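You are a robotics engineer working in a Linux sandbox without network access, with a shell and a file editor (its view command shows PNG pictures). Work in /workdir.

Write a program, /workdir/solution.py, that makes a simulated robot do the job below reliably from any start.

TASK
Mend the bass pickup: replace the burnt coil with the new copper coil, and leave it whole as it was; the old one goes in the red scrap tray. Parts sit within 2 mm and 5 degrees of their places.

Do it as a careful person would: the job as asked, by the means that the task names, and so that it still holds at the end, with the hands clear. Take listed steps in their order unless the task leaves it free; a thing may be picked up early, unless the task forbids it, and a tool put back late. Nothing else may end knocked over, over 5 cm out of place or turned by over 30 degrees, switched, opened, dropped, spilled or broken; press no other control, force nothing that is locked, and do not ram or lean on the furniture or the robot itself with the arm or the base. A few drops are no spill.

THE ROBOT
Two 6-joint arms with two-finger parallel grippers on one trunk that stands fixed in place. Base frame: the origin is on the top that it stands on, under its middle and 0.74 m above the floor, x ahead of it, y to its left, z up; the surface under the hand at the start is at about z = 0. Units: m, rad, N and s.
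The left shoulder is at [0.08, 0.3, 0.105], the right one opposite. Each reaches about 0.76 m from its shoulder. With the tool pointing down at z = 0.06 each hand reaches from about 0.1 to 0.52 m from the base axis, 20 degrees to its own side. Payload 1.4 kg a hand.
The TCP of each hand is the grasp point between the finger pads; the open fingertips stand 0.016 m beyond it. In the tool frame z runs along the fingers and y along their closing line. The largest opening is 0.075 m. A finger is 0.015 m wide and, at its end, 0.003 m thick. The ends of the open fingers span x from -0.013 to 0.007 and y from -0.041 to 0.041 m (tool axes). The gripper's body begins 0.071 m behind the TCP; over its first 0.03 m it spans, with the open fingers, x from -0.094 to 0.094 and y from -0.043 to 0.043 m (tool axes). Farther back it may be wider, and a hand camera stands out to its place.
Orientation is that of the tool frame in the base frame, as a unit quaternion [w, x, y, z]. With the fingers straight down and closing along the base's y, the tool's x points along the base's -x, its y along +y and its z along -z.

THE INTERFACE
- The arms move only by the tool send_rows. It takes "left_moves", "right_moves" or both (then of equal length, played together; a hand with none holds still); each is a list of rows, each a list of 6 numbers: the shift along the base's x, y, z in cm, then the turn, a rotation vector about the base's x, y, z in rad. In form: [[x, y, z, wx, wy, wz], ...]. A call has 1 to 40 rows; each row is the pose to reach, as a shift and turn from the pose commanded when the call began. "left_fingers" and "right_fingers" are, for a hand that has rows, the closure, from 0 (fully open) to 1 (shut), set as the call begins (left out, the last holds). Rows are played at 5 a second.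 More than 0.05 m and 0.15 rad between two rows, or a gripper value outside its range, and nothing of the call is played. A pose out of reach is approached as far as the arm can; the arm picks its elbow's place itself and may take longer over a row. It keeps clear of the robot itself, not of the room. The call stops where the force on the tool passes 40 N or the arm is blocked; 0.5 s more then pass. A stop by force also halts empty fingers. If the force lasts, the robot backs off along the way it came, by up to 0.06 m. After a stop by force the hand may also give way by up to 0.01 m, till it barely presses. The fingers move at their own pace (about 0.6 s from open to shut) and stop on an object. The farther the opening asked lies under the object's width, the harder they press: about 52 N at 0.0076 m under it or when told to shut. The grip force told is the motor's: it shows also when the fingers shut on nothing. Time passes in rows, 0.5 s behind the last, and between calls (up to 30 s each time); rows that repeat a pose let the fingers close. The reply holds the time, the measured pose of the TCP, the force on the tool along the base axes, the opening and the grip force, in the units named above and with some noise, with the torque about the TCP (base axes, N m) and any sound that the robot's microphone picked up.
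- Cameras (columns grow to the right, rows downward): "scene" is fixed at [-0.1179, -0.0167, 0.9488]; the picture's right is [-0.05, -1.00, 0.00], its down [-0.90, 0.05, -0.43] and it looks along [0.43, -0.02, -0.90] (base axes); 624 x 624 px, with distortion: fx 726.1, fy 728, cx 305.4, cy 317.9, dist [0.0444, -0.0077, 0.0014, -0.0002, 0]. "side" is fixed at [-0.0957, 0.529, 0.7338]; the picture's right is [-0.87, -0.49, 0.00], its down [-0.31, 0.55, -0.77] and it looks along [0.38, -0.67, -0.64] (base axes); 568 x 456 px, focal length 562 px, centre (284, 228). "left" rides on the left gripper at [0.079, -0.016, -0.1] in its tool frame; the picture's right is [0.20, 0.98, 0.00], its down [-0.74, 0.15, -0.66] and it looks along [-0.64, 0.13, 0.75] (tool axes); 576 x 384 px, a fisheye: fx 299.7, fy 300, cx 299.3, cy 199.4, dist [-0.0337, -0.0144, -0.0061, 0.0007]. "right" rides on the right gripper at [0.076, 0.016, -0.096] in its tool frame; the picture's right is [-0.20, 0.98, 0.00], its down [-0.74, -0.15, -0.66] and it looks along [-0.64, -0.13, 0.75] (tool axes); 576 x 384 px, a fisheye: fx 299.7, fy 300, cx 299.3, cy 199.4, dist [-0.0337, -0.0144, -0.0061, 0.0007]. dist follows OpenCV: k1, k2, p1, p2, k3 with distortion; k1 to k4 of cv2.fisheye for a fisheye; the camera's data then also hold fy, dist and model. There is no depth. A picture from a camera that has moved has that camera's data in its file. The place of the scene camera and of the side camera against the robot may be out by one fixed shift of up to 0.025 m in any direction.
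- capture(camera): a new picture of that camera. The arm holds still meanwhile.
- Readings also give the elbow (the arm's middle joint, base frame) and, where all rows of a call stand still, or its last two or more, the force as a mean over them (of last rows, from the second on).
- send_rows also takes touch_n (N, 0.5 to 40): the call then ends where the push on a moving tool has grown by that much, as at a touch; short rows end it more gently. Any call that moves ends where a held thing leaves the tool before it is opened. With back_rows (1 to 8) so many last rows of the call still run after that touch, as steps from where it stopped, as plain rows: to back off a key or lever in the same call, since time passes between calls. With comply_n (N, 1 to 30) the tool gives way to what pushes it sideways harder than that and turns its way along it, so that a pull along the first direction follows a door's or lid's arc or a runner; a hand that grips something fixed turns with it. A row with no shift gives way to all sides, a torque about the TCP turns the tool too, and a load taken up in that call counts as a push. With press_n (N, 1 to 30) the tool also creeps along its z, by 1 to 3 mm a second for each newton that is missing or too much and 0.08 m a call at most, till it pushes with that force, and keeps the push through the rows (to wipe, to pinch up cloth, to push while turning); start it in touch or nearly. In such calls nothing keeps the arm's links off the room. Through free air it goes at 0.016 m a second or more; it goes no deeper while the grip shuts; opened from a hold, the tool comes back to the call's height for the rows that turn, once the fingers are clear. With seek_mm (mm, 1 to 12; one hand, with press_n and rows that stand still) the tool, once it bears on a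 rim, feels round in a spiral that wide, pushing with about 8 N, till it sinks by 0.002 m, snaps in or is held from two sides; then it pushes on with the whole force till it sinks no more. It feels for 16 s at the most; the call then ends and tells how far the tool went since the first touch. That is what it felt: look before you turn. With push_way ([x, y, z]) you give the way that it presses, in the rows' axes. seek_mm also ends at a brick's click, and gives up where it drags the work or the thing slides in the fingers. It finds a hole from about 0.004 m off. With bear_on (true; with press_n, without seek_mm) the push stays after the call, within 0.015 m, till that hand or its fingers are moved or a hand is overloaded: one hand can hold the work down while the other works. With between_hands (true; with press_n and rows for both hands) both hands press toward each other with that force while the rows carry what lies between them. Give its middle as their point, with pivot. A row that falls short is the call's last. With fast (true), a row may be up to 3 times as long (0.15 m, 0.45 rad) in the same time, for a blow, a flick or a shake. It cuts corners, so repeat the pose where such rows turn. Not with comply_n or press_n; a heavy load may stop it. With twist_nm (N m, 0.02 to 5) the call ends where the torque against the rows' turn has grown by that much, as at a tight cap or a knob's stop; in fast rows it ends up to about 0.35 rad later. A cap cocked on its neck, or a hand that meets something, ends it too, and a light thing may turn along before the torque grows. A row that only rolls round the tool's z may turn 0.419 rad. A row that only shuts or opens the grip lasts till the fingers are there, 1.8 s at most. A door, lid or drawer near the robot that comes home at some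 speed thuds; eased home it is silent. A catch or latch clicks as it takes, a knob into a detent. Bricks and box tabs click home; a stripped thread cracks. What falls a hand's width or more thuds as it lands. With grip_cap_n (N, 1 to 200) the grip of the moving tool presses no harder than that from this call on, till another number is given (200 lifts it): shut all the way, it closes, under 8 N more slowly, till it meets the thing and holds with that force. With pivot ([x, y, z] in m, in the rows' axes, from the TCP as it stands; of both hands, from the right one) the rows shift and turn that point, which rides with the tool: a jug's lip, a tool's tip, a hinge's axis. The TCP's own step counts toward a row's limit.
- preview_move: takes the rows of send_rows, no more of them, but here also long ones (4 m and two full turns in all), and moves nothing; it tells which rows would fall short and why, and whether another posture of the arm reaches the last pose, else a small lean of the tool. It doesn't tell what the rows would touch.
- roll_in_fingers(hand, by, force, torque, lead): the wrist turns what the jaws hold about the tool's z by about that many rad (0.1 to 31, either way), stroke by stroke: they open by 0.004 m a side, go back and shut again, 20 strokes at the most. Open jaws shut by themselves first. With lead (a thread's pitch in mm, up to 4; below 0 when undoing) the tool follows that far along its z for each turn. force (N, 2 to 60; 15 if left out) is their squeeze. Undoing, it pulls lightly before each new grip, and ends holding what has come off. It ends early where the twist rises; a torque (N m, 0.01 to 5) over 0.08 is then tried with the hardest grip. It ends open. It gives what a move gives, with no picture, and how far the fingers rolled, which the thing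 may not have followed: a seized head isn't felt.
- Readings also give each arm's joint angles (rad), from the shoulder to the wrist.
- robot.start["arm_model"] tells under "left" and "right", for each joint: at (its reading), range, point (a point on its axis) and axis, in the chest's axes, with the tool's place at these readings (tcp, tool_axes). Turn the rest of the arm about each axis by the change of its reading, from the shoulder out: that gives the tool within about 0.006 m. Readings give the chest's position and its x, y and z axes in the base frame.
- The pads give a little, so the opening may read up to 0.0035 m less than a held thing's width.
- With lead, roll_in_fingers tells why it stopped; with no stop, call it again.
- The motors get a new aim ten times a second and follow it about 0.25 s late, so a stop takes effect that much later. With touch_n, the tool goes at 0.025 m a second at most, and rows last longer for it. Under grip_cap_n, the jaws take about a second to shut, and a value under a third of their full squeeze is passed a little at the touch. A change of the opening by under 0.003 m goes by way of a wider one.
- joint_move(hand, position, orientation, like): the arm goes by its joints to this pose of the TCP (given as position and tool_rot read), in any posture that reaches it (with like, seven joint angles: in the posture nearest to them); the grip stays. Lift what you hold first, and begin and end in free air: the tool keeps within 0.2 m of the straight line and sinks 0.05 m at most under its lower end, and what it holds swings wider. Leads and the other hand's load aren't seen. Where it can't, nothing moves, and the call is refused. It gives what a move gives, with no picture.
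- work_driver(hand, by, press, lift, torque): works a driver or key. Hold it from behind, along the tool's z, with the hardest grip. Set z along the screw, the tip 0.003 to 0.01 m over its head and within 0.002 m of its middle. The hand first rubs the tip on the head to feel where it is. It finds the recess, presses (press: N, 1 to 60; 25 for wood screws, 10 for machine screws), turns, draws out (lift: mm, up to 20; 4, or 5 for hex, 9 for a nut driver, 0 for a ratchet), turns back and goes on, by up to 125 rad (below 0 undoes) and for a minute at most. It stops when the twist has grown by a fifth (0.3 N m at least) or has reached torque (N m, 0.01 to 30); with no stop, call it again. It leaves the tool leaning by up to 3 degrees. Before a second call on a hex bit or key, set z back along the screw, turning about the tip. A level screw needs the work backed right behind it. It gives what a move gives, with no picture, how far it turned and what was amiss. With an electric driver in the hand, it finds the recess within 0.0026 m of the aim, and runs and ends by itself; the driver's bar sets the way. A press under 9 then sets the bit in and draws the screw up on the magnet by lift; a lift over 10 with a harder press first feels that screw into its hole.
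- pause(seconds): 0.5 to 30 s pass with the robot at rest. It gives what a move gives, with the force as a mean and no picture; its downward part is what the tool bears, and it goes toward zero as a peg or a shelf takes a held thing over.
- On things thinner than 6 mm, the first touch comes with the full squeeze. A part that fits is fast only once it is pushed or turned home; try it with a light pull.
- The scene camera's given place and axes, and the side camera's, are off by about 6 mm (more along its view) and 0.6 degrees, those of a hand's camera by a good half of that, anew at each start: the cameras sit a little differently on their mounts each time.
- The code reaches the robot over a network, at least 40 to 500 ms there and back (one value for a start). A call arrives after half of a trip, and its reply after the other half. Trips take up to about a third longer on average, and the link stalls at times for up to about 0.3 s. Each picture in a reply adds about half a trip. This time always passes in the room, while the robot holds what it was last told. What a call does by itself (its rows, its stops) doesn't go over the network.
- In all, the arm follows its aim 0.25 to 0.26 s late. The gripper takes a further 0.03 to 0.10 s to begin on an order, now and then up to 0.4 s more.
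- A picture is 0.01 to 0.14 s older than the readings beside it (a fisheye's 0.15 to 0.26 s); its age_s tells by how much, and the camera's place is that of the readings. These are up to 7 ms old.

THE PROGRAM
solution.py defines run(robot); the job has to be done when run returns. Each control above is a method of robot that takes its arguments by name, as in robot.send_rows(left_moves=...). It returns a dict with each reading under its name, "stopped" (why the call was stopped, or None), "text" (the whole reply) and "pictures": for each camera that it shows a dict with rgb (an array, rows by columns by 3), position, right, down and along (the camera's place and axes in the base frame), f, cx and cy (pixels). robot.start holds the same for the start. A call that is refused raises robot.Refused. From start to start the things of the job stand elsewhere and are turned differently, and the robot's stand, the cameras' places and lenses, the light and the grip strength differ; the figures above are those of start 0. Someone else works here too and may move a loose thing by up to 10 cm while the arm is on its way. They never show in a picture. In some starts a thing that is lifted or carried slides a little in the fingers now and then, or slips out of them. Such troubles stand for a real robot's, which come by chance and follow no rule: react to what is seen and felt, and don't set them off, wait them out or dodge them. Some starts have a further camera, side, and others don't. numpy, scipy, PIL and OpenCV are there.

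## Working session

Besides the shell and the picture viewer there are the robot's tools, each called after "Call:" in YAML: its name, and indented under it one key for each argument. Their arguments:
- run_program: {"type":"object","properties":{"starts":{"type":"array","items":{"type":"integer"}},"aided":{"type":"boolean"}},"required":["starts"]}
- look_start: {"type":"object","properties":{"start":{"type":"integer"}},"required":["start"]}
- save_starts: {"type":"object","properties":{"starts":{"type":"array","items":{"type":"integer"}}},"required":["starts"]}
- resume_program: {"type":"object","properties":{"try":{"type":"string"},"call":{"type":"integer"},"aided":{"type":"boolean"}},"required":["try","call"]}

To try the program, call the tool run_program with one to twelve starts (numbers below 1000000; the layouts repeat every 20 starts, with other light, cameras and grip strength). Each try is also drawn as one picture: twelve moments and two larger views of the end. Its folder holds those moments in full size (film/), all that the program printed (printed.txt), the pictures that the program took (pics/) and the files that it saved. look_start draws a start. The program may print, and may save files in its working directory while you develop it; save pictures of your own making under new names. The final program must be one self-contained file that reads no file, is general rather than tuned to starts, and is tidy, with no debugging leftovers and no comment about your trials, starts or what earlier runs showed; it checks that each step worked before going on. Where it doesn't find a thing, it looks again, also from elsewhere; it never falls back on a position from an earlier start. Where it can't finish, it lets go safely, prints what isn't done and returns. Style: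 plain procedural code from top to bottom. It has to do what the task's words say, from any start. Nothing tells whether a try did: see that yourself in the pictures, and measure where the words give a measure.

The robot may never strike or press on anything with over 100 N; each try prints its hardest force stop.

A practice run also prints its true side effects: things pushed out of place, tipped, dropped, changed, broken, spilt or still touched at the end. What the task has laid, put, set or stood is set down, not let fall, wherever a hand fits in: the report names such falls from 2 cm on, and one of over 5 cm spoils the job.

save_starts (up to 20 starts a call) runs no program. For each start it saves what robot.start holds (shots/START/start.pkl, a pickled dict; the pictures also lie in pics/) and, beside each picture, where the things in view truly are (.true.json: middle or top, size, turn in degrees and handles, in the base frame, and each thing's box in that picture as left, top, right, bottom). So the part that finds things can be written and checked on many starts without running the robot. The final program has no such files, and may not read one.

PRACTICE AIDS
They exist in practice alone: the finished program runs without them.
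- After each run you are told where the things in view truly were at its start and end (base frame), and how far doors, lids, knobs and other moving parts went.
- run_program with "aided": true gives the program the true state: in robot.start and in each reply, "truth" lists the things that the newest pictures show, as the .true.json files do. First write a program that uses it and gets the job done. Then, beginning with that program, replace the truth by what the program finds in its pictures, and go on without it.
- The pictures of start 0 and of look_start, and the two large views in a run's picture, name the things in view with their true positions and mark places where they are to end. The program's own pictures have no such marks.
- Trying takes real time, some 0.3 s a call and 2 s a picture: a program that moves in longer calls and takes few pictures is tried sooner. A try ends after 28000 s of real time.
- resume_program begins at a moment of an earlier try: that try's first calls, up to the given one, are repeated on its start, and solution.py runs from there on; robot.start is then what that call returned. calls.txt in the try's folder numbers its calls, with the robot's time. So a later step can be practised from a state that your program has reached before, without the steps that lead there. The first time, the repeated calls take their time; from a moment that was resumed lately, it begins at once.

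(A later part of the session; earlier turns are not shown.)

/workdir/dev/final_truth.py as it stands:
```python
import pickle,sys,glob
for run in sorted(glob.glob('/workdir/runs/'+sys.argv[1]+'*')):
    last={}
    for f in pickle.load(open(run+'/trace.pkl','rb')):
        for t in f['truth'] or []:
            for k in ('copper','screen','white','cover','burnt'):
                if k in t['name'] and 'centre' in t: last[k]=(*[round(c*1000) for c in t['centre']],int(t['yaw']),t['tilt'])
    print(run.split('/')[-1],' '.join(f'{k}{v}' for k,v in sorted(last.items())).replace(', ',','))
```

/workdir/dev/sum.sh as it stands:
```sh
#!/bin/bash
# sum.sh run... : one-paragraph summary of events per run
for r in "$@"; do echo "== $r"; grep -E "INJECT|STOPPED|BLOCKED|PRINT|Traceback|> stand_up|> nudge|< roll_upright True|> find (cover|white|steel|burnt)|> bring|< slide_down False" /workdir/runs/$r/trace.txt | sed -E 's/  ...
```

Call:
run_program:
  starts: [100,101,102,103,105,106,107,109,112,113,114,118]
  aided: true

```text
start 100: the program ran to its end; ended at 460 s after 235 calls; force stops 0; side effects: none; picture: runs/032_start100/film.png
truly, at the start (base frame, m): copper coil middle [0.146, -0.047, 0.006], turned 101.0 degrees; blue pickup cover middle [0.269, -0.115, 0.039], turned -90.0 degrees; scrap top [0.284, -0.275, 0.004], turned 0.0 degrees; valve shield middle [0.379, 0.275, 0.03], turned -90.0 degrees; valve shield middle [0.439, 0.275, 0.03], turned -90.0 degrees; valve shield middle [0.379, 0.219, 0.03], turned -90.0 degrees; green pilot jewel middle [0.319, 0.275, 0.009], turned -90.0 degrees; valve shield middle [0.379, 0.163, 0.03], turned -90.0 degrees; red scrap tray middle [0.284, -0.275, 0.013], turned 0.0 degrees;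 pointer knob middle [0.259, 0.275, 0.008], turned -100.0 degrees; red fuse cap middle [0.319, 0.163, 0.01], turned -90.0 degrees; pointer knob middle [0.259, 0.219, 0.008], turned -145.0 degrees; red patch plug middle [0.31, -0.422, 0.007], turned -90.0 degrees; pointer knob middle [0.259, 0.163, 0.008], turned -60.0 degrees; pointer knob middle [0.199, 0.275, 0.008], turned -70.0 degrees; red patch plug middle [0.31, -0.464, 0.007], turned -90.0 degrees
truly, at the end (base frame, m): copper coil middle [0.269, -0.115, 0.03], turned -90.0 degrees; blue pickup cover middle [0.269, -0.115, 0.04], turned -90.0 degrees; burnt coil middle [0.281, -0.277, 0.01], turned 180.0 degrees; scrap top [0.284, -0.275, 0.004], turned 0.0 degrees; valve shield middle [0.379, 0.275, 0.03], turned -90.0 degrees; valve shield middle [0.439, 0.275, 0.03], turned -90.0 degrees; valve shield middle [0.379, 0.219, 0.03], turned -90.0 degrees; green pilot jewel middle [0.319, 0.275, 0.009], turned -90.0 degrees; valve shield middle [0.379, 0.163, 0.03], turned -90.0 degrees; pointer knob middle [0.259, 0.275, 0.008], turned -100.0 degrees; red scrap tray middle [0.284, -0.275, 0.013], turned 0.0 degrees; red fuse cap middle [0.319, 0.163, 0.01], turned -90.0 degrees; pointer knob middle [0.259, 0.219, 0.008], turned -145.0 degrees; red patch plug middle [0.31, -0.422, 0.007], turned -90.0 degrees; pointer knob middle [0.259, 0.163, 0.008], turned -60.0 degrees; pointer knob middle [0.199, 0.275, 0.008], turned -70.0 degrees
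The pickup is mended and the burnt coil is in the scrap tray.

start 101: the program ran to its end; ended at 507 s after 247 calls; force stops 0; side effects: none; picture: runs/032_start101/film.png
truly, at the start (base frame, m): copper coil middle [0.157, -0.118, 0.006], turned 14.0 degrees; white taped coil middle [0.269, -0.115, 0.044], turned -90.0 degrees; blue pickup cover middle [0.269, -0.115, 0.039], turned -90.0 degrees; scrap top [0.339, 0.042, 0.004], turned -1.0 degrees; valve shield middle [0.379, 0.275, 0.03], turned -90.0 degrees; valve shield middle [0.439, 0.275, 0.03], turned -90.0 degrees; valve shield middle [0.379, 0.219, 0.03], turned -90.0 degrees; green pilot jewel middle [0.319, 0.275, 0.009], turned -90.0 degrees; valve shield middle [0.379, 0.163, 0.03], turned -90.0 degrees; pointer knob middle [0.259, 0.275, 0.008], turned -100.0 degrees; red fuse cap middle [0.319, 0.163, 0.01], turned -90.0 degrees; pointer knob middle [0.259, 0.219, 0.008], turned -145.0 degrees; red patch plug middle [0.31, -0.422, 0.007], turned -90.0 degrees; pointer knob middle [0.259, 0.163, 0.008], turned -60.0 degrees; pointer knob middle [0.199, 0.275, 0.008], turned -70.0 degrees; red patch plug middle [0.31, -0.464, 0.007], turned -90.0 degrees
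truly, at the end (base frame, m): copper coil middle [0.269, -0.115, 0.031], turned -90.0 degrees; white taped coil middle [0.269, -0.115, 0.044], turned -90.0 degrees; blue pickup cover middle [0.269, -0.115, 0.039], turned -90.0 degrees; burnt coil middle [0.335, 0.043, 0.01], turned 179.0 degrees; scrap top [0.339, 0.042, 0.004], turned -1.0 degrees; valve shield middle [0.379, 0.275, 0.03], turned -90.0 degrees; valve shield middle [0.439, 0.275, 0.03], turned -90.0 degrees; valve shield middle [0.379, 0.219, 0.03], turned -90.0 degrees; green pilot jewel middle [0.319, 0.275, 0.009], turned -90.0 degrees; valve shield middle [0.379, 0.163, 0.03], turned -90.0 degrees; pointer knob middle [0.259, 0.275, 0.008], turned -100.0 degrees; red fuse cap middle [0.319, 0.163, 0.01], turned -90.0 degrees; pointer knob middle [0.259, 0.219, 0.008], turned -145.0 degrees; red patch plug middle [0.31, -0.422, 0.007], turned -90.0 degrees; pointer knob middle [0.259, 0.163, 0.008], turned -60.0 degrees; pointer knob middle [0.199, 0.275, 0.008], turned -70.0 degrees
The pickup is mended and the burnt coil is in the scrap tray.

start 102: the program ran to its end; ended at 445 s after 209 calls; force stops 0; side effects: none; picture: runs/032_start102/film.png
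truly, at the start (base frame, m): copper coil middle [0.188, -0.082, 0.006], turned 104.0 degrees; white taped coil middle [0.319, -0.215, 0.044], turned -90.0 degrees; blue pickup cover middle [0.319, -0.215, 0.039], turned -90.0 degrees; scrap top [0.334, -0.375, 0.004], turned 0.0 degrees; amplifier chassis middle [0.334, 0.4, 0.063], turned -90.0 degrees; red scrap tray middle [0.334, -0.375, 0.013], turned 0.0 degrees; pointer knob middle [0.309, 0.175, 0.008], turned -100.0 degrees; green pilot jewel middle [0.369, 0.175, 0.009], turned -90.0 degrees; pointer knob middle [0.249, 0.175, 0.008], turned -70.0 degrees; valve shield middle [0.429, 0.175, 0.03], turned -90.0 degrees; pointer knob middle [0.309, 0.119, 0.008], turned -145.0 degrees; pointer knob middle [0.249, 0.119, 0.008], turned -125.0 degrees; valve shield middle [0.429, 0.119, 0.03], turned -90.0 degrees; valve shield middle [0.489, 0.175, 0.03], turned -90.0 degrees; red patch plug middle [0.36, -0.522, 0.007], turned -90.0 degrees; pointer knob middle [0.309, 0.063, 0.008], turned -60.0 degrees
truly, at the end (base frame, m): copper coil middle [0.319, -0.215, 0.031], turned -90.0 degrees; white taped coil middle [0.319, -0.215, 0.044], turned -90.0 degrees; blue pickup cover middle [0.319, -0.215, 0.039], turned -89.0 degrees; burnt coil middle [0.333, -0.378, 0.01], turned 180.0 degrees; scrap top [0.334, -0.375, 0.004], turned 0.0 degrees; amplifier chassis middle [0.334, 0.4, 0.063], turned -90.0 degrees; red scrap tray middle [0.334, -0.375, 0.013], turned 0.0 degrees; pointer knob middle [0.309, 0.175, 0.008], turned -100.0 degrees; green pilot jewel middle [0.369, 0.175, 0.009], turned -90.0 degrees; pointer knob middle [0.249, 0.175, 0.008], turned -70.0 degrees; valve shield middle [0.429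, 0.175, 0.03], turned -90.0 degrees; pointer knob middle [0.309, 0.119, 0.008], turned -145.0 degrees; pointer knob middle [0.249, 0.119, 0.008], turned -125.0 degrees; valve shield middle [0.429, 0.119, 0.03], turned -90.0 degrees; valve shield middle [0.489, 0.175, 0.03], turned -90.0 degrees; pointer knob middle [0.309, 0.063, 0.008], turned -60.0 degrees
The pickup is mended and the burnt coil is in the scrap tray.

start 103: the program ran to its end; ended at 478 s after 230 calls; force stops 0; side effects: none; picture: runs/032_start103/film.png
truly, at the start (base frame, m): copper coil middle [0.129, -0.169, 0.006], turned 133.0 degrees; white taped coil middle [0.319, -0.165, 0.044], turned -90.0 degrees; blue pickup cover middle [0.319, -0.165, 0.039], turned -90.0 degrees; scrap top [0.334, -0.325, 0.004], turned 0.0 degrees; valve shield middle [0.429, 0.225, 0.03], turned -90.0 degrees; valve shield middle [0.429, 0.169, 0.03], turned -90.0 degrees; green pilot jewel middle [0.369, 0.225, 0.009], turned -90.0 degrees; red scrap tray middle [0.334, -0.325, 0.013], turned 0.0 degrees; valve shield middle [0.489, 0.225, 0.03], turned -90.0 degrees; pointer knob middle [0.309, 0.225, 0.008], turned -100.0 degrees; valve shield middle [0.429, 0.113, 0.03], turned -90.0 degrees; pointer knob middle [0.309, 0.169, 0.008], turned -145.0 degrees; red fuse cap middle [0.369, 0.113, 0.01], turned -90.0 degrees; pointer knob middle [0.309, 0.113, 0.008], turned -60.0 degrees; pointer knob middle [0.249, 0.225, 0.008], turned -70.0 degrees; pointer knob middle [0.249, 0.169, 0.008], turned -125.0 degrees
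truly, at the end (base frame, m): copper coil middle [0.319, -0.165, 0.03], turned -90.0 degrees; white taped coil middle [0.319, -0.165, 0.044], turned -90.0 degrees; blue pickup cover middle [0.319, -0.165, 0.039], turned -90.0 degrees; burnt coil middle [0.332, -0.327, 0.01], turned 180.0 degrees; scrap top [0.334, -0.325, 0.004], turned 0.0 degrees; valve shield middle [0.429, 0.225, 0.03], turned -90.0 degrees; valve shield middle [0.429, 0.169, 0.03], turned -90.0 degrees; green pilot jewel middle [0.369, 0.225, 0.009], turned -90.0 degrees; valve shield middle [0.489, 0.225, 0.03], turned -90.0 degrees; pointer knob middle [0.309, 0.225, 0.008], turned -100.0 degrees; valve shield middle [0.429, 0.113, 0.03], turned -90.0 degrees; pointer knob middle [0.309, 0.169, 0.008], turned -145.0 degrees; red scrap tray middle [0.334, -0.325, 0.013], turned 0.0 degrees; red fuse cap middle [0.369, 0.113, 0.01], turned -90.0 degrees; pointer knob middle [0.309, 0.113, 0.008], turned -60.0 degrees; pointer knob middle [0.249, 0.225, 0.008], turned -70.0 degrees
The white coil is not in the fingers.
The pickup is mended and the burnt coil is in the scrap tray.

start 105: the program ran to its end; ended at 1672 s after 725 calls; force stops 0; side effects: none; picture: runs/032_start105/film.png
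truly, at the start (base frame, m): copper coil middle [0.152, 0.0, 0.006], turned 39.0 degrees; white taped coil middle [0.269, -0.115, 0.044], turned -90.0 degrees; blue pickup cover middle [0.269, -0.115, 0.039], turned -90.0 degrees; scrap top [0.284, -0.275, 0.004], turned 0.0 degrees; valve shield middle [0.379, 0.275, 0.03], turned -90.0 degrees; valve shield middle [0.439, 0.275, 0.03], turned -90.0 degrees; valve shield middle [0.379, 0.219, 0.03], turned -90.0 degrees; green pilot jewel middle [0.319, 0.275, 0.009], turned -90.0 degrees; valve shield middle [0.379, 0.163, 0.03], turned -90.0 degrees; red scrap tray middle [0.284, -0.275, 0.013], turned 0.0 degrees; pointer knob middle [0.259, 0.275, 0.008], turned -100.0 degrees; red fuse cap middle [0.319, 0.163, 0.01], turned -90.0 degrees; pointer knob middle [0.259, 0.219, 0.008], turned -145.0 degrees; red patch plug middle [0.31, -0.422, 0.007], turned -90.0 degrees; pointer knob middle [0.259, 0.163, 0.008], turned -60.0 degrees; pointer knob middle [0.199, 0.275, 0.008], turned -70.0 degrees
truly, at the end (base frame, m): copper coil middle [0.145, 0.003, 0.006], turned -90.0 degrees; steel screen middle [0.349, -0.023, 0.004], turned -90.0 degrees; white taped coil middle [0.166, -0.107, 0.007], turned -90.0 degrees; blue pickup cover middle [0.371, -0.127, 0.014], turned -90.0 degrees; burnt coil middle [0.281, -0.275, 0.01], turned 180.0 degrees; scrap top [0.284, -0.275, 0.004], turned 0.0 degrees; valve shield middle [0.379, 0.275, 0.03], turned -90.0 degrees; valve shield middle [0.439, 0.275, 0.03], turned -90.0 degrees; valve shield middle [0.379, 0.219, 0.03], turned -90.0 degrees; green pilot jewel middle [0.319, 0.275, 0.009], turned -90.0 degrees; valve shield middle [0.379, 0.163, 0.03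], turned -90.0 degrees; pointer knob middle [0.259, 0.275, 0.008], turned -100.0 degrees; red scrap tray middle [0.284, -0.275, 0.013], turned 0.0 degrees; red fuse cap middle [0.319, 0.163, 0.01], turned -90.0 degrees; pointer knob middle [0.259, 0.219, 0.008], turned -145.0 degrees; red patch plug middle [0.31, -0.422, 0.007], turned -90.0 degrees
The copper coil is not in the fingers.
The copper coil is not in the fingers.
Stopped: the copper coil could not be brought to its place. Not done: fit the copper coil, fit the steel screen, fit the white coil, fit the cover, see that the burnt coil is still in the tray.

start 106: the program ran to its end; ended at 456 s after 213 calls; force stops 0; side effects: none; picture: runs/032_start106/film.png
truly, at the start (base frame, m): copper coil middle [0.211, -0.08, 0.006], turned 156.0 degrees; white taped coil middle [0.319, -0.165, 0.044], turned -90.0 degrees; blue pickup cover middle [0.319, -0.165, 0.039], turned -90.0 degrees; scrap top [0.334, -0.325, 0.004], turned 0.0 degrees; valve shield middle [0.429, 0.225, 0.03], turned -90.0 degrees; valve shield middle [0.429, 0.169, 0.03], turned -90.0 degrees; green pilot jewel middle [0.369, 0.225, 0.009], turned -90.0 degrees; red scrap tray middle [0.334, -0.325, 0.013], turned 0.0 degrees; valve shield middle [0.489, 0.225, 0.03], turned -90.0 degrees; pointer knob middle [0.309, 0.225, 0.008], turned -100.0 degrees; valve shield middle [0.429, 0.113, 0.03], turned -90.0 degrees; pointer knob middle [0.309, 0.169, 0.008], turned -145.0 degrees; red fuse cap middle [0.369, 0.113, 0.01], turned -90.0 degrees; pointer knob middle [0.309, 0.113, 0.008], turned -60.0 degrees; pointer knob middle [0.249, 0.225, 0.008], turned -70.0 degrees; pointer knob middle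 [0.249, 0.169, 0.008], turned -125.0 degrees
truly, at the end (base frame, m): copper coil middle [0.319, -0.165, 0.03], turned -90.0 degrees; white taped coil middle [0.319, -0.165, 0.044], turned -90.0 degrees; blue pickup cover middle [0.319, -0.165, 0.039], turned -90.0 degrees; burnt coil middle [0.331, -0.326, 0.01], turned 179.0 degrees; scrap top [0.334, -0.325, 0.004], turned 0.0 degrees; valve shield middle [0.429, 0.225, 0.03], turned -90.0 degrees; valve shield middle [0.429, 0.169, 0.03], turned -90.0 degrees; green pilot jewel middle [0.369, 0.225, 0.009], turned -90.0 degrees; valve shield middle [0.489, 0.225, 0.03], turned -90.0 degrees; pointer knob middle [0.309, 0.225, 0.008], turned -100.0 degrees; valve shield middle [0.429, 0.113, 0.03], turned -90.0 degrees; pointer knob middle [0.309, 0.169, 0.008], turned -145.0 degrees; red scrap tray middle [0.334, -0.325, 0.013], turned 0.0 degrees; red fuse cap middle [0.369, 0.113, 0.01], turned -90.0 degrees; pointer knob middle [0.309, 0.113, 0.008], turned -60.0 degrees; pointer knob middle [0.249, 0.225, 0.008], turned -70.0 degrees
The pickup is mended and the burnt coil is in the scrap tray.

start 107: the program ran to its end; ended at 495 s after 205 calls; force stops 0; side effects: none; picture: runs/032_start107/film.png
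truly, at the start (base frame, m): copper coil middle [0.339, 0.024, 0.006], turned 132.0 degrees; white taped coil middle [0.269, -0.115, 0.044], turned -90.0 degrees; blue pickup cover middle [0.269, -0.115, 0.039], turned -90.0 degrees; scrap top [0.284, -0.275, 0.004], turned 0.0 degrees; valve shield middle [0.379, 0.275, 0.03], turned -90.0 degrees; valve shield middle [0.439, 0.275, 0.03], turned -90.0 degrees; valve shield middle [0.379, 0.219, 0.03], turned -90.0 degrees; green pilot jewel middle [0.319, 0.275, 0.009], turned -90.0 degrees; valve shield middle [0.379, 0.163, 0.03], turned -90.0 degrees; red scrap tray middle [0.284, -0.275, 0.013], turned 0.0 degrees; pointer knob middle [0.259, 0.275, 0.008], turned -100.0 degrees; red fuse cap middle [0.319, 0.163, 0.01], turned -90.0 degrees; pointer knob middle [0.259, 0.219, 0.008], turned -145.0 degrees; red patch plug middle [0.31, -0.422, 0.007], turned -90.0 degrees; pickup leaflet middle [0.532, -0.127, 0.133], turned -94.0 degrees; pointer knob middle [0.259, 0.163, 0.008], turned -60.0 degrees
truly, at the end (base frame, m): copper coil middle [0.269, -0.115, 0.03], turned -90.0 degrees; white taped coil middle [0.269, -0.115, 0.044], turned -90.0 degrees; blue pickup cover middle [0.269, -0.115, 0.04], turned -90.0 degrees; burnt coil middle [0.284, -0.276, 0.01], turned -180.0 degrees; scrap top [0.284, -0.275, 0.004], turned 0.0 degrees; valve shield middle [0.379, 0.275, 0.03], turned -90.0 degrees; valve shield middle [0.439, 0.275, 0.03], turned -90.0 degrees; valve shield middle [0.379, 0.219, 0.03], turned -90.0 degrees; green pilot jewel middle [0.319, 0.275, 0.009], turned -90.0 degrees; valve shield middle [0.379, 0.163, 0.03], turned -90.0 degrees; pointer knob middle [0.259, 0.275,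 0.008], turned -100.0 degrees; red fuse cap middle [0.319, 0.163, 0.01], turned -90.0 degrees; red scrap tray middle [0.284, -0.275, 0.013], turned 0.0 degrees; pointer knob middle [0.259, 0.219, 0.008], turned -145.0 degrees; pickup leaflet middle [0.532, -0.127, 0.133], turned -94.0 degrees; pointer knob middle [0.259, 0.163, 0.008], turned -60.0 degrees
The pickup is mended and the burnt coil is in the scrap tray.

start 109: the program ran to its end; ended at 567 s after 280 calls; force stops 0; side effects: none; picture: runs/032_start109/film.png
truly, at the start (base frame, m): copper coil middle [0.15, 0.074, 0.006], turned -14.0 degrees; white taped coil middle [0.269, -0.115, 0.044], turned -90.0 degrees; blue pickup cover middle [0.269, -0.115, 0.039], turned -90.0 degrees; scrap top [0.284, -0.275, 0.004], turned 0.0 degrees; valve shield middle [0.379, 0.275, 0.03], turned -90.0 degrees; valve shield middle [0.439, 0.275, 0.03], turned -90.0 degrees; valve shield middle [0.379, 0.219, 0.03], turned -90.0 degrees; green pilot jewel middle [0.319, 0.275, 0.009], turned -90.0 degrees; valve shield middle [0.379, 0.163, 0.03], turned -90.0 degrees; red scrap tray middle [0.284, -0.275, 0.013], turned 0.0 degrees; pointer knob middle [0.259, 0.275, 0.008], turned -100.0 degrees; red fuse cap middle [0.319, 0.163, 0.01], turned -90.0 degrees; pointer knob middle [0.259, 0.219, 0.008], turned -145.0 degrees; red patch plug middle [0.31, -0.422, 0.007], turned -90.0 degrees; pointer knob middle [0.259, 0.163, 0.008], turned -60.0 degrees; pointer knob middle [0.199, 0.275, 0.008], turned -70.0 degrees
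truly, at the end (base frame, m): copper coil middle [0.269, -0.115, 0.03], turned -90.0 degrees; white taped coil middle [0.269, -0.115, 0.044], turned -90.0 degrees; blue pickup cover middle [0.269, -0.115, 0.039], turned -90.0 degrees; burnt coil middle [0.283, -0.276, 0.01], turned -180.0 degrees; scrap top [0.284, -0.275, 0.004], turned 0.0 degrees; valve shield middle [0.379, 0.275, 0.03], turned -90.0 degrees; valve shield middle [0.439, 0.275, 0.03], turned -90.0 degrees; valve shield middle [0.379, 0.219, 0.03], turned -90.0 degrees; green pilot jewel middle [0.319, 0.275, 0.009], turned -90.0 degrees; valve shield middle [0.379, 0.163, 0.03], turned -90.0 degrees; pointer knob middle [0.259, 0.275, 0.008], turned -100.0 degrees; red fuse cap middle [0.319, 0.163, 0.01], turned -90.0 degrees; red scrap tray middle [0.284, -0.275, 0.013], turned 0.0 degrees; pointer knob middle [0.259, 0.219, 0.008], turned -145.0 degrees; red patch plug middle [0.31, -0.422, 0.007], turned -90.0 degrees; pointer knob middle [0.259, 0.163, 0.008], turned -60.0 degrees
The pickup is mended and the burnt coil is in the scrap tray.

start 112: the program ran to its end; ended at 470 s after 232 calls; force stops 0; side effects: none; picture: runs/032_start112/film.png
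truly, at the start (base frame, m): copper coil middle [0.188, -0.081, 0.006], turned -163.0 degrees; white taped coil middle [0.319, -0.115, 0.044], turned -90.0 degrees; blue pickup cover middle [0.319, -0.115, 0.039], turned -90.0 degrees; scrap top [0.334, -0.275, 0.004], turned 0.0 degrees; valve shield middle [0.429, 0.219, 0.03], turned -90.0 degrees; valve shield middle [0.429, 0.163, 0.03], turned -90.0 degrees; valve shield middle [0.429, 0.275, 0.03], turned -90.0 degrees; red scrap tray middle [0.334, -0.275, 0.013], turned 0.0 degrees; red fuse cap middle [0.369, 0.163, 0.01], turned -90.0 degrees; green pilot jewel middle [0.369, 0.275, 0.009], turned -90.0 degrees; pointer knob middle [0.309, 0.219, 0.008], turned -145.0 degrees; valve shield middle [0.489, 0.275, 0.03], turned -90.0 degrees; pointer knob middle [0.309, 0.163, 0.008], turned -60.0 degrees; pointer knob middle [0.309, 0.275, 0.008], turned -100.0 degrees; red patch plug middle [0.36, -0.422, 0.007], turned -90.0 degrees; pointer knob middle [0.249, 0.219, 0.008], turned -125.0 degrees
truly, at the end (base frame, m): copper coil middle [0.319, -0.115, 0.031], turned -90.0 degrees; white taped coil middle [0.319, -0.115, 0.044], turned -90.0 degrees; blue pickup cover middle [0.319, -0.115, 0.039], turned -90.0 degrees; burnt coil middle [0.334, -0.274, 0.01], turned -180.0 degrees; scrap top [0.334, -0.275, 0.004], turned 0.0 degrees; valve shield middle [0.429, 0.219, 0.03], turned -90.0 degrees; valve shield middle [0.429, 0.163, 0.03], turned -90.0 degrees; valve shield middle [0.429, 0.275, 0.03], turned -90.0 degrees; red fuse cap middle [0.369, 0.163, 0.01], turned -90.0 degrees; green pilot jewel middle [0.369, 0.275, 0.009], turned -90.0 degrees; pointer knob middle [0.309, 0.219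, 0.008], turned -145.0 degrees; valve shield middle [0.489, 0.275, 0.03], turned -90.0 degrees; red scrap tray middle [0.334, -0.275, 0.013], turned 0.0 degrees; pointer knob middle [0.309, 0.163, 0.008], turned -60.0 degrees; pointer knob middle [0.309, 0.275, 0.008], turned -100.0 degrees; pointer knob middle [0.249, 0.219, 0.008], turned -125.0 degrees
The pickup is mended and the burnt coil is in the scrap tray.

start 113: the program ran to its end; ended at 415 s after 214 calls; force stops 0; side effects: none; picture: runs/032_start113/film.png
truly, at the start (base frame, m): copper coil middle [0.156, -0.081, 0.006], turned 130.0 degrees; blue pickup cover middle [0.269, -0.115, 0.039], turned -90.0 degrees; scrap top [0.284, -0.275, 0.004], turned 0.0 degrees; valve shield middle [0.379, 0.275, 0.03], turned -90.0 degrees; valve shield middle [0.439, 0.275, 0.03], turned -90.0 degrees; valve shield middle [0.379, 0.219, 0.03], turned -90.0 degrees; green pilot jewel middle [0.319, 0.275, 0.009], turned -90.0 degrees; valve shield middle [0.379, 0.163, 0.03], turned -90.0 degrees; red scrap tray middle [0.284, -0.275, 0.013], turned 0.0 degrees; pointer knob middle [0.259, 0.275, 0.008], turned -100.0 degrees; red fuse cap middle [0.319, 0.163, 0.01], turned -90.0 degrees; pointer knob middle [0.259, 0.219, 0.008], turned -145.0 degrees; red patch plug middle [0.31, -0.422, 0.007], turned -90.0 degrees; pointer knob middle [0.259, 0.163, 0.008], turned -60.0 degrees; pointer knob middle [0.199, 0.275, 0.008], turned -70.0 degrees; red patch plug middle [0.31, -0.464, 0.007], turned -90.0 degrees
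truly, at the end (base frame, m): copper coil middle [0.269, -0.115, 0.031], turned -90.0 degrees; white taped coil middle [0.269, -0.115, 0.044], turned -90.0 degrees; blue pickup cover middle [0.269, -0.115, 0.039], turned -90.0 degrees; burnt coil middle [0.283, -0.275, 0.01], turned 180.0 degrees; scrap top [0.284, -0.275, 0.004], turned 0.0 degrees; valve shield middle [0.379, 0.275, 0.03], turned -90.0 degrees; valve shield middle [0.439, 0.275, 0.03], turned -90.0 degrees; valve shield middle [0.379, 0.219, 0.03], turned -90.0 degrees; green pilot jewel middle [0.319, 0.275, 0.009], turned -90.0 degrees; valve shield middle [0.379, 0.163, 0.03], turned -90.0 degrees; pointer knob middle [0.259, 0.275, 0.008], turned -100.0 degrees; red scrap tray middle [0.284, -0.275, 0.013], turned 0.0 degrees; red fuse cap middle [0.319, 0.163, 0.01], turned -90.0 degrees; pointer knob middle [0.259, 0.219, 0.008], turned -145.0 degrees; red patch plug middle [0.31, -0.422, 0.007], turned -90.0 degrees; pointer knob middle [0.259, 0.163, 0.008], turned -60.0 degrees
The pickup is mended and the burnt coil is in the scrap tray.

start 114: the program ran to its end; ended at 384 s after 195 calls; force stops 0; side effects: none; picture: runs/032_start114/film.png
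truly, at the start (base frame, m): copper coil middle [0.217, 0.049, 0.006], turned -112.0 degrees; blue pickup cover middle [0.269, -0.115, 0.039], turned -90.0 degrees; scrap top [0.284, -0.275, 0.004], turned 0.0 degrees; valve shield middle [0.379, 0.275, 0.03], turned -90.0 degrees; valve shield middle [0.439, 0.275, 0.03], turned -90.0 degrees; valve shield middle [0.379, 0.219, 0.03], turned -90.0 degrees; green pilot jewel middle [0.319, 0.275, 0.009], turned -90.0 degrees; valve shield middle [0.379, 0.163, 0.03], turned -90.0 degrees; red scrap tray middle [0.284, -0.275, 0.013], turned 0.0 degrees; pointer knob middle [0.259, 0.275, 0.008], turned -100.0 degrees; red fuse cap middle [0.319, 0.163, 0.01], turned -90.0 degrees; pointer knob middle [0.259, 0.219, 0.008], turned -145.0 degrees; red patch plug middle [0.31, -0.422, 0.007], turned -90.0 degrees; pickup leaflet middle [0.509, -0.124, 0.133], turned -92.0 degrees; pointer knob middle [0.259, 0.163, 0.008], turned -60.0 degrees; pointer knob middle [0.199, 0.275, 0.008], turned -70.0 degrees
truly, at the end (base frame, m): copper coil middle [0.269, -0.115, 0.03], turned -90.0 degrees; white taped coil middle [0.269, -0.115, 0.044], turned -90.0 degrees; blue pickup cover middle [0.269, -0.115, 0.04], turned -90.0 degrees; burnt coil middle [0.282, -0.275, 0.01], turned -179.0 degrees; scrap top [0.284, -0.275, 0.004], turned 0.0 degrees; valve shield middle [0.379, 0.275, 0.03], turned -90.0 degrees; valve shield middle [0.439, 0.275, 0.03], turned -90.0 degrees; valve shield middle [0.379, 0.219, 0.03], turned -90.0 degrees; green pilot jewel middle [0.319, 0.275, 0.009], turned -90.0 degrees; valve shield middle [0.379, 0.163, 0.03], turned -90.0 degrees; pointer knob middle [0.259, 0.275, 0.008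], turned -100.0 degrees; red scrap tray middle [0.284, -0.275, 0.013], turned 0.0 degrees; red fuse cap middle [0.319, 0.163, 0.01], turned -90.0 degrees; pointer knob middle [0.259, 0.219, 0.008], turned -145.0 degrees; pickup leaflet middle [0.509, -0.124, 0.133], turned -92.0 degrees; red patch plug middle [0.31, -0.422, 0.007], turned -90.0 degrees
The pickup is mended and the burnt coil is in the scrap tray.

start 118: the program ran to its end; ended at 439 s after 220 calls; force stops 0; side effects: none; picture: runs/032_start118/film.png
truly, at the start (base frame, m): copper coil middle [0.127, 0.014, 0.006], turned -128.0 degrees; white taped coil middle [0.269, -0.115, 0.044], turned -90.0 degrees; blue pickup cover middle [0.269, -0.115, 0.039], turned -90.0 degrees; scrap top [0.284, -0.275, 0.004], turned 0.0 degrees; valve shield middle [0.379, 0.275, 0.03], turned -90.0 degrees; valve shield middle [0.439, 0.275, 0.03], turned -90.0 degrees; valve shield middle [0.379, 0.219, 0.03], turned -90.0 degrees; green pilot jewel middle [0.319, 0.275, 0.009], turned -90.0 degrees; valve shield middle [0.379, 0.163, 0.03], turned -90.0 degrees; red scrap tray middle [0.284, -0.275, 0.013], turned 0.0 degrees; pointer knob middle [0.259, 0.275, 0.008], turned -100.0 degrees; red fuse cap middle [0.319, 0.163, 0.01], turned -90.0 degrees; pointer knob middle [0.259, 0.219, 0.008], turned -145.0 degrees; red patch plug middle [0.31, -0.422, 0.007], turned -90.0 degrees; pointer knob middle [0.259, 0.163, 0.008], turned -60.0 degrees; pointer knob middle [0.199, 0.275, 0.008], turned -70.0 degrees
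truly, at the end (base frame, m): copper coil middle [0.269, -0.115, 0.03], turned -90.0 degrees; blue pickup cover middle [0.269, -0.115, 0.039], turned -90.0 degrees; burnt coil middle [0.281, -0.275, 0.01], turned -180.0 degrees; scrap top [0.284, -0.275, 0.004], turned 0.0 degrees; valve shield middle [0.379, 0.275, 0.03], turned -90.0 degrees; valve shield middle [0.439, 0.275, 0.03], turned -90.0 degrees; valve shield middle [0.379, 0.219, 0.03], turned -90.0 degrees; green pilot jewel middle [0.319, 0.275, 0.009], turned -90.0 degrees; valve shield middle [0.379, 0.163, 0.03], turned -90.0 degrees; pointer knob middle [0.259, 0.275, 0.008], turned -100.0 degrees; red fuse cap middle [0.319, 0.163, 0.01], turned -90.0 degrees; pointer knob middle [0.259, 0.219, 0.008], turned -145.0 degrees; red scrap tray middle [0.284, -0.275, 0.013], turned 0.0 degrees; pointer knob middle [0.259, 0.163, 0.008], turned -60.0 degrees; pointer knob middle [0.199, 0.275, 0.008], turned -70.0 degrees; red patch plug middle [0.31, -0.422, 0.007], turned -90.0 degrees
The pickup is mended and the burnt coil is in the scrap tray.
```

```bash
cd /workdir; python3 dev/final_truth.py 032; dev/sum.sh $(ls runs | grep ^032); cat dev/tr.sh; grep -n "bring copper" runs/032_start105/trace.txt
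```

```text
032_start100 burnt(281,-277,10,180,0) copper(269,-115,30,-90,0) cover(269,-115,40,-90,0) screen(269,-115,40,-90,0) white(269,-115,44,-90,0)
032_start101 burnt(335,43,10,179,0) copper(269,-115,31,-90,0) cover(269,-115,39,-90,0) screen(269,-115,40,-90,0) white(269,-115,44,-90,0)
032_start102 burnt(333,-378,10,180,0) copper(319,-215,31,-90,0) cover(319,-215,39,-89,0) screen(319,-215,40,-90,0) white(319,-215,44,-90,0)
032_start103 burnt(332,-327,10,180,0) copper(319,-165,30,-90,0) cover(319,-165,39,-90,0) screen(319,-165,40,-90,0) white(319,-165,44,-90,0)
032_start105 burnt(281,-275,10,180,0) copper(145,3,6,-90,180) cover(371,-127,14,-90,0) screen(349,-23,4,-90,0) white(166,-107,7,-90,0)
032_start106 burnt(331,-326,10,179,0) copper(319,-165,30,-90,0) cover(319,-165,39,-90,0) screen(319,-165,40,-90,0) white(319,-165,44,-90,0)
032_start107 burnt(284,-276,10,-180,0) copper(269,-115,30,-90,0) cover(269,-115,40,-90,0) screen(269,-115,40,-90,0) white(269,-115,44,-90,0)
032_start109 burnt(283,-276,10,-180,0) copper(269,-115,30,-90,0) cover(269,-115,39,-90,0) screen(268,-115,39,-90,0) white(269,-115,44,-90,0)
032_start112 burnt(334,-274,10,-180,0) copper(319,-115,31,-90,0) cover(319,-115,39,-90,0) screen(319,-115,40,-90,0) white(319,-115,44,-90,0)
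032_start113 burnt(283,-275,10,180,0) copper(269,-115,31,-90,0) cover(269,-115,39,-90,0) screen(269,-115,40,-90,0) white(269,-115,44,-90,0)
032_start114 burnt(282,-275,10,-179,0) copper(269,-115,30,-90,0) cover(269,-115,40,-90,0) screen(269,-115,40,-90,0) white(269,-115,44,-90,0)
032_start118 burnt(281,-275,10,-180,0) copper(269,-115,30,-90,0) cover(269,-115,39,-90,0) screen(269,-115,40,-90,0) white(269,-115,44,-90,0)
== 032_start100
23 cover park | 39 white park | 56 screen park | 73 burnt scrap | 90 copper fit | 148 screen fit | 174 white fit | 203 cover fit | 230 burnt scrap | 233 PRINT The pickup is mended and the b | 
== 032_start101
21 cover park | 36 white park | 51 screen park | 74 burnt scrap | 91 copper fit | 126 screen fit | 163 white fit | 195 cover fit | 223 < slide_down False | 242 burnt scrap | 245 PRINT The pickup is mended and the b | 
== 032_start102
23 cover park | 38 white park | 53 screen park | 68 burnt scrap | 86 copper fit | 125 screen fit | 154 white fit | 181 cover fit | 204 burnt scrap | 207 PRINT The pickup is mended and the b | 
== 032_start103
23 cover park | 38 white park | 53 screen park | 69 burnt scrap | 87 copper fit | 112 screen fit | 137 white fit | 148 STOPPED the held thing left the tool | 148 PRINT The white is not in the finger | 189 cover fit | 225 burnt scrap | 228 PRINT The pickup is mended and the b | 
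== 032_start105
23 cover park | 38 white park | 53 screen park | 70 burnt scrap | 87 copper fit | 119 STOPPED the held thing left the tool | 119 PRINT The copper is not in the finge | 135 STOPPED the held thing left the tool | 135 PRINT The copper is not in the finge | 163 < slide_down False | (x36) 723 PRINT Stopped: the copper could not  | 
== 032_start106
23 cover park | 39 white park | 54 screen park | 71 burnt scrap | 89 copper fit | 118 screen fit | 148 white fit | 171 cover fit | 208 burnt scrap | 211 PRINT The pickup is mended and the b | 
== 032_start107
21 cover park | 39 white park | 54 screen park | 71 burnt scrap | 88 copper fit | 119 screen fit | 147 white fit | 171 cover fit | 200 burnt scrap | 203 PRINT The pickup is mended and the b | 
== 032_start109
23 cover park | 40 white park | 56 screen park | 75 burnt scrap | 92 copper fit | 117 screen fit | 123 > find screen | 214 white fit | 250 cover fit | 275 burnt scrap | 278 PRINT The pickup is mended and the b | 
== 032_start112
23 cover park | 40 white park | 55 screen park | 72 burnt scrap | 89 copper fit | 123 screen fit | 158 white fit | 196 cover fit | 227 burnt scrap | 230 PRINT The pickup is mended and the b | 
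== 032_start113
23 cover park | 38 white park | 53 screen park | 70 burnt scrap | 87 copper fit | 116 screen fit | 153 white fit | 178 cover fit | 209 burnt scrap | 212 PRINT The pickup is mended and the b | 
== 032_start114
21 cover park | 37 white park | 52 screen park | 69 burnt scrap | 86 copper fit | 115 screen fit | 143 white fit | 163 cover fit | 190 burnt scrap | 193 PRINT The pickup is mended and the b | 
== 032_start118
23 cover park | 39 white park | 54 screen park | 71 burnt scrap | 88 copper fit | 124 screen fit | 153 white fit | 184 cover fit | 215 burnt scrap | 218 PRINT The pickup is mended and the b | 
#!/bin/bash
# tr.sh run from to [extra grep -v pattern] : compact trace
awk -v a=$2 -v b=$3 '$1>=a && $1<=b' /workdir/runs/$1/trace.txt | grep -v -E "sway|fingers [0-9]{2} ->${4:+|$4}" | sed -E 's/ +/ /g; s/ \[[-0-9. ]+\|[-0-9. ]+\] gap/ gap/; s/ pic [0-9]+//' | awk '{k=$2 $3 $4; if ($2=="PREVIEW" && k==p) next; p=k; print}' | cut -c1-${W:-150}
129: 87 > bring copper coil fit is_fitted
```

```bash
cd /workdir && awk '$1>=87 && $1<=200' runs/032_start105/trace.txt | sed -E 's/ +/ /g' | cut -c1-210 | head -150
```

```text
 87 see burnt coil pic 87 (291.1 -277.1 2.4 h179.9 t0.3) 86/75/99 true [281, -275, 10] 180.0 0
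 87 see burnt coil* pic 87 (292.6 -279.9 2.4 h179.9 t0.4) 52/87 true [281, -275, 10] 180.0 0
 87 > bring copper coil fit is_fitted
 87 > take copper coil
 88 fingers 41 -> 40.9
 89 move (142.9 -17.0 95.0 h-140.5 t0.0) [1.20 -1.71 1.58 | -0.2 -0.3 -0.1] gap 40.9 t 156
 90 see copper coil pic 90 (162.6 -0.9 0.1 h39.4 t0.5) 96/78/100 true [152, 0, 6] 39.0 0
 90 see white coil pic 90 (177.1 -108.5 0.1 h-89.9 t0.1) 96/82/100 true [166, -107, 7] -90.0 0
 90 > choose_grip copper coil
 91 < choose_grip (array([[ -0.77, 0.63, -0.01, 162.6 ]
 92 move (162.6 -1.0 47.1 h-140.6 t0.0) [-0.69 0.67 0.61 | 0.6 0.1 -0.1] gap 40.9 t 159
 93 see copper coil pic 93 (164.8 0.3 0.0 h39.3 t0.8) 97/79/100 true [152, 0, 6] 39.0 0
 94 move (164.8 0.2 33.0 h-140.7 t0.0) [-1.30 0.16 1.13 | 0.1 0.3 -0.2] gap 40.9 t 161
 95 move (164.8 0.2 19.3 h-140.7 t0.0) [-0.37 0.02 1.18 | 0.1 0.4 0.0] gap 40.9 t 162
 96 fingers 0 -> 20.1
 97 move (164.8 0.2 56.9 h-140.7 t0.0) [-0.33 0.56 -1.95 | 0.4 -0.6 -0.2] gap 20.1 t 167
 98 see copper coil pic 98 (163.5 -1.7 37.6 h38.7 t1.0) grip[2.36 -0.08 -17.38 | -0.1 -0.4 -0.4] true [153, 1, 41] 39.0 1
 98 > fit view
 98 > park view
 99 move (282.4 -7.5 85.0 h-89.7 t0.0) [-0.30 0.21 1.33 | 0.0 0.5 -0.1] gap 20.1 t 171
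100 > set_down (195.3 7.6 0.0 h150.1 t0.0)
101 move (193.4 8.8 29.4 h-29.5 t0.4) [-0.39 -1.16 -1.12 | -0.2 0.4 0.1] gap 20.1 t 176
102 see copper coil pic 102 (194.1 6.8 8.7 h150.4 t2.3) grip[2.25 -0.15 -19.52 | -0.1 1.5 -0.2] true [183, 7, 12] 150.0 3
103 move (193.0 9.1 17.5 h-29.7 t1.5) [0.08 0.23 3.90 | -0.1 0.3 -0.2] gap 20.1 t 178
105 fingers 41 -> 40.9
106 move (193.8 9.1 47.9 h-30.1 t1.0) [0.35 0.57 -2.13 | -0.3 -0.1 0.0] gap 40.9 t 181
106 < set_down True
106 > locate copper coil
107 see copper coil pic 107 (195.3 6.2 1.6 h149.7 t0.7) 95/79/100 true [184, 8, 6] 150.0 0
107 see copper coil* pic 107 (196.2 9.4 1.5 h149.7 t0.3) 51/87 true [184, 8, 6] 150.0 0
107 > take copper coil
108 fingers 41 -> 40.9
109 move (216.9 -6.4 95.0 h-30.3 t0.0) [0.50 0.54 -0.36 | -0.3 0.2 -0.2] gap 40.9 t 185
110 see copper coil pic 110 (196.2 6.9 0.9 h149.6 t1.0) 97/80/100 true [184, 8, 6] 150.0 0
110 see steel screen pic 110 None 24/0 true [349, -23, 4] -90.0 0
110 see steel screen pic 110 None 25/78 25/51 12/65 true [349, -23, 4] -90.0 0
110 see white coil pic 110 (179.6 -108.2 0.8 h-89.5 t0.3) 98/83/100 true [166, -107, 7] -90.0 0
110 > choose_grip copper coil
111 < choose_grip (array([[ -0.86, -0.51, 0.02, 196.25]
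112 move (196.3 6.9 47.9 h149.6 t0.0) [0.88 0.02 0.41 | 0.6 0.5 0.3] gap 40.9 t 194
113 see copper coil pic 113 (194.5 9.8 0.5 h150.0 t0.4) 93/78/100 true [184, 8, 6] 150.0 0
114 move (194.5 9.8 33.5 h150.0 t0.0) [1.59 -0.44 1.49 | 0.5 0.3 0.4] gap 40.9 t 196
115 move (194.5 9.8 19.8 h150.0 t0.0) [0.01 -0.39 0.92 | 0.4 0.2 0.1] gap 40.9 t 197
116 fingers 0 -> 20.1
117 move (194.5 9.8 58.2 h150.0 t0.0) [-0.59 -0.84 -0.67 | 0.8 0.1 0.1] gap 20.1 t 202
118 see copper coil pic 118 (195.6 9.9 35.7 h149.9 t0.8) grip[-0.25 -0.09 -21.87 | -0.1 -0.4 -0.2] true [185, 10, 40] 150.0 1
118 > fit view
119 STOPPED stopped in row 12 (right hand): the held thing left the tool; the commanded pose is now the measured one
119 PRINT The copper coil is not in the fingers.
119 move (282.9 -118.3 78.6 h-89.5 t0.7) [-81.77 -52.55 -13.27 | 0.6 -1.4 -76.8] gap 5.3 t 205
120 fingers 41 -> 41.5
120 > locate copper coil
121 see copper coil pic 121 None 13/14/3 true [206, -11, 6] -119.0 180
121 see copper coil* pic 121 None 20/0 true [206, -11, 6] -119.0 180
122 move (205.6 -42.8 95.0 h-166.5 t0.0) [3.03 -0.52 -1.11 | 0.5 -0.3 -1.7] gap 41.5 t 209
123 see copper coil pic 123 None 20/17/0 true [206, -11, 6] -119.0 180
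123 see copper coil* pic 123 None 20/0 true [206, -11, 6] -119.0 180
123 see copper coil pic 123 (215.1 -11.9 -0.1 h-118.9 t0.8) 81/97/100 63/62/79 63/61/78 true [206, -11, 6] -119.0 180
123 see copper coil* pic 123 (214.2 -14.8 0.1 h60.9 t0.0) 53/100 46/86 42/78 true [206, -11, 6] -119.0 180
123 > take copper coil
124 fingers 41 -> 41.5
125 move (203.1 -33.8 95.0 h-118.9 t0.0) [-1.36 0.05 -0.80 | -0.1 -0.2 -0.7] gap 41.5 t 214
126 see copper coil pic 126 (215.6 -12.2 -0.1 h-118.7 t1.0) 98/84/100 true [206, -11, 6] -119.0 180
126 see steel screen pic 126 (358.3 -23.4 -0.0 h-88.4 t0.8) 71/95 true [349, -23, 4] -90.0 0
126 see white coil pic 126 (177.1 -108.9 0.5 h-89.4 t0.3) 97/80/100 true [166, -107, 7] -90.0 0
126 > choose_grip copper coil
127 < choose_grip (array([[ -0.48, 0.88, 0. , 215.63]
128 move (215.6 -12.3 46.9 h-118.7 t0.0) [0.17 0.61 -0.09 | -0.1 0.1 -0.1] gap 41.5 t 218
129 see copper coil pic 129 (217.9 -11.6 -0.7 h-119.2 t1.1) 97/83/100 true [206, -11, 6] -119.0 180
130 move (217.9 -11.7 32.3 h-119.2 t0.0) [-1.48 -0.70 0.21 | -0.1 0.6 -0.1] gap 41.5 t 219
131 move (217.9 -11.7 18.6 h-119.2 t0.0) [-1.11 0.32 -0.07 | 0.0 0.2 0.1] gap 41.5 t 221
132 fingers 0 -> 20.1
133 move (217.9 -11.7 57.0 h-119.2 t0.0) [-1.91 -0.72 -2.68 | -0.1 -0.2 0.1] gap 20.1 t 225
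134 see copper coil pic 134 (217.4 -11.1 36.7 h-119.2 t0.3) grip[1.58 -0.02 -17.68 | -0.2 0.1 -0.1] true [208, -9, 41] -120.0 180
134 > fit view
135 STOPPED stopped in row 12 (right hand): the held thing left the tool; the commanded pose is now the measured one
135 PRINT The copper coil is not in the fingers.
135 move (282.8 -116.2 74.4 h-89.6 t0.4) [-4.17 -3.61 1.59 | -0.4 -0.3 -3.8] gap 0.0 t 229
136 fingers 41 -> 40.6
136 > locate copper coil
137 see holder pic 137 (280.5 -116.8 -0.1 h-89.6 t0.2) 89/96 
137 see copper coil pic 137 None 51/47/0 true [242, -59, 28] -98.0 180
137 see copper coil pic 137 None 26/27/0 true [242, -59, 28] -98.0 180
137 see copper coil* pic 137 None 35/0 true [242, -59, 28] -98.0 180
138 move (277.5 -138.7 95.0 h-93.4 t0.0) [-3.12 -1.13 -0.53 | 0.2 -0.1 -1.4] gap 40.6 t 232
139 see holder pic 139 (281.8 -119.4 -0.1 h-89.8 t0.2) 89/100 
139 see copper coil pic 139 None 46/45/0 true [242, -59, 28] -98.0 180
139 see copper coil pic 139 None 27/31/0 true [242, -59, 28] -98.0 180
139 see copper coil* pic 139 None 35/0 true [242, -59, 28] -98.0 180
139 see copper coil pic 139 None 24/17/90 37/37/0 32/31/0 true [242, -59, 28] -98.0 180
139 see copper coil* pic 139 (260.4 -45.0 0.1 h81.9 t0.0) 61/87 57/0 52/0 true [242, -59, 28] -98.0 180
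139 see copper coil pic 139 (250.3 -66.4 25.7 h-98.5 t24.9) 58/65/100 27/64/100 63/56/100 true [242, -59, 28] -98.0 180
139 see copper coil* pic 139 (259.0 -55.4 1.1 h83.3 t24.9) 96/100 89/100 84/100 true [242, -59, 28] -98.0 180
140 move (260.9 -96.5 95.0 h136.6 t0.0) [0.50 -1.54 -1.33 | 0.2 -0.0 -0.0] gap 40.6 t 249
141 see holder pic 141 (279.3 -117.3 -0.1 h-89.9 t0.1) 58/76 
141 see holder pic 141 (279.3 -114.4 -0.2 h-89.8 t0.3) 86/73 86/73 86/73 
141 see copper coil pic 141 None 24/27/0 true [242, -59, 28] -98.0 180
141 see copper coil pic 141 None 22/19/0 true [242, -59, 28] -98.0 180
141 see copper coil* pic 141 None 33/0 true [242, -59, 28] -98.0 180
141 see copper coil pic 141 None 28/24/100 25/27/84 21/20/84 true [242, -59, 28] -98.0 180
141 see copper coil* pic 141 (261.5 -57.8 0.1 h82.0 t0.0) 51/100 46/89 43/86 true [242, -59, 28] -98.0 180
141 see copper coil pic 141 (251.7 -58.7 21.8 h-97.9 t4.3) 85/99/100 85/99/100 85/99/100 true [242, -59, 28] -98.0 180
141 see copper coil* pic 141 (250.0 -58.2 17.3 h81.7 t19.6) 78/98 78/98 78/97 true [242, -59, 28] -98.0 180
141 > take copper coil
142 fingers 41 -> 40.6
143 move (248.3 -83.5 95.0 h-97.9 t0.0) [-0.41 -0.34 -1.01 | -0.2 -0.1 -0.2] gap 40.6 t 268
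144 see copper coil pic 144 (253.3 -59.4 20.9 h-97.6 t2.0) 96/85/100 true [242, -59, 28] -98.0 180
144 see steel screen pic 144 (359.8 -22.0 0.3 h-88.7 t0.8) 64/100 true [349, -23, 4] -90.0 0
144 see white coil pic 144 (178.3 -108.7 0.6 h-89.4 t0.3) 97/87/100 true [166, -107, 7] -90.0 0
144 see cover pic 144 (382.7 -127.0 -0.7 h-89.2 t0.4) 93/100 true [371, -127, 14] -90.0 0
144 > choose_grip copper coil
145 < choose_grip (array([[ -0.13, 0.99, 0.03, 253.34]
146 move (253.5 -59.5 67.9 h-97.6 t0.0) [0.72 -0.94 -0.04 | 0.0 -0.1 -0.2] gap 40.6 t 271
147 see copper coil pic 147 (253.5 -59.0 21.6 h-97.9 t2.8) 96/83/100 true [242, -59, 28] -98.0 180
148 move (253.8 -59.1 56.6 h-97.9 t0.0) [0.82 0.76 -0.66 | -0.1 -0.2 -0.2] gap 40.6 t 272
149 move (253.8 -59.1 42.9 h-97.9 t0.0) [0.81 -1.02 0.69 | -0.2 -0.5 0.3] gap 40.6 t 274
150 sway [0.75 -0.39 1.05 | -0.1 -0.2 -0.0] F [0.1, 0.1, 0.4]
151 fingers 0 -> 20.1
152 move (253.8 -59.1 80.7 h-97.9 t0.0) [-0.99 0.19 -1.46 | -0.0 0.0 0.1] gap 20.1 t 283
153 see copper coil pic 153 (254.0 -58.4 57.3 h-97.8 t0.6) grip[0.28 -0.02 -21.87 | -0.1 0.5 -0.0] true [243, -56, 62] -98.0 180
153 > fit view
154 move (279.2 -114.2 78.6 h-89.8 t0.4) [-0.33 0.56 -3.41 | -0.2 -0.1 0.0] gap 20.1 t 286
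154 > line_up 55.0
155 see holder pic 155 (282.8 -112.7 0.1 h-89.8 t0.2) 68/100 
155 see copper coil pic 155 (279.6 -114.9 54.1 h-89.8 t0.3) rel[2.07 -3.07 53.98 | -0.0 -0.4 0.0] grip[0.89 -0.10 -21.11 | 0.0 0.1 -0.0] true [266, -111, 59] -90.0 180
156 sway [-0.47 -0.63 -2.02 | -0.2 -0.3 0.0] F [0.5, 0.2, -0.4]
157 sway [-0.03 0.62 -0.00 | 0.1 0.1 -0.1] F [1.5, 1.4, -0.1]
158 sway [-0.45 0.12 -0.23 | -0.1 0.2 0.0] F [0.4, -0.3, -1.1]
159 see holder pic 159 (281.7 -112.3 -0.2 h-89.8 t0.2) 71/100 
159 see copper coil pic 159 (282.8 -112.3 54.9 h-89.9 t0.3) rel[-0.07 1.25 55.06 | -0.3 0.2 -0.1] grip[0.90 -0.12 -21.12 | -0.0 0.1 -0.2] true [270, -109, 60] -90.0 179
160 sway [0.04 -0.21 0.40 | -0.0 0.2 0.2] F [-0.9, -0.7, 0.0]
161 see holder pic 161 (281.6 -112.1 -0.1 h-89.7 t0.2) 71/100 
161 see copper coil pic 161 (281.3 -112.7 55.6 h-89.6 t0.2) rel[0.54 -0.24 55.70 | 0.0 -0.1 0.2] grip[1.20 -0.18 -20.73 | 0.0 -0.1 -0.1] true [269, -109, 61] -90.0 179
161 < line_up True
161 > slide_down copper coil
162 sway [0.03 0.66 5.82 | 0.4 0.3 -0.1] F [0.6, 1.2, 2.0]
163 sway [0.12 0.84 7.78 | 0.7 0.2 -0.2] F [-0.6, 1.0, 3.8]
163 < slide_down False
164 move (281.6 -111.0 77.6 h-89.6 t0.3) [0.83 -0.87 0.26 | 0.0 -0.2 -0.2] gap 20.1 t 314
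165 move (281.6 -111.0 77.6 h-89.6 t0.3) [0.24 0.06 1.09 | 0.0 -0.1 -0.2] gap 20.1 t 316
165 > line_up 55.0
166 see holder pic 166 (281.9 -112.3 -0.3 h-89.9 t0.2) 71/100 
166 see copper coil pic 166 (281.5 -112.5 58.0 h-89.9 t0.9) rel[0.11 -0.20 58.36 | -0.1 -1.0 0.1] grip[1.26 -0.20 -20.71 | -0.1 -1.0 -0.1] true [269, -109, 63] -90.0 180
167 sway [1.60 -0.73 0.18 | 0.1 -0.4 -0.1] F [0.1, 0.3, -0.7]
168 sway [-0.80 0.60 -0.28 | 0.1 0.1 -0.1] F [-0.8, 0.1, -0.7]
169 sway [-0.09 0.33 0.21 | -0.2 0.1 -0.1] F [0.6, 0.7, -0.8]
170 see holder pic 170 (281.8 -112.2 -0.1 h-89.9 t0.2) 72/100 
170 see copper coil pic 170 (282.1 -112.0 54.5 h-90.1 t0.5) rel[-0.35 0.43 54.64 | -0.3 0.4 -0.2] grip[1.02 -0.15 -21.03 | -0.1 -0.9 -0.2] true [269, -109, 60] -90.0 179
170 < line_up True
170 > slide_down copper coil
```

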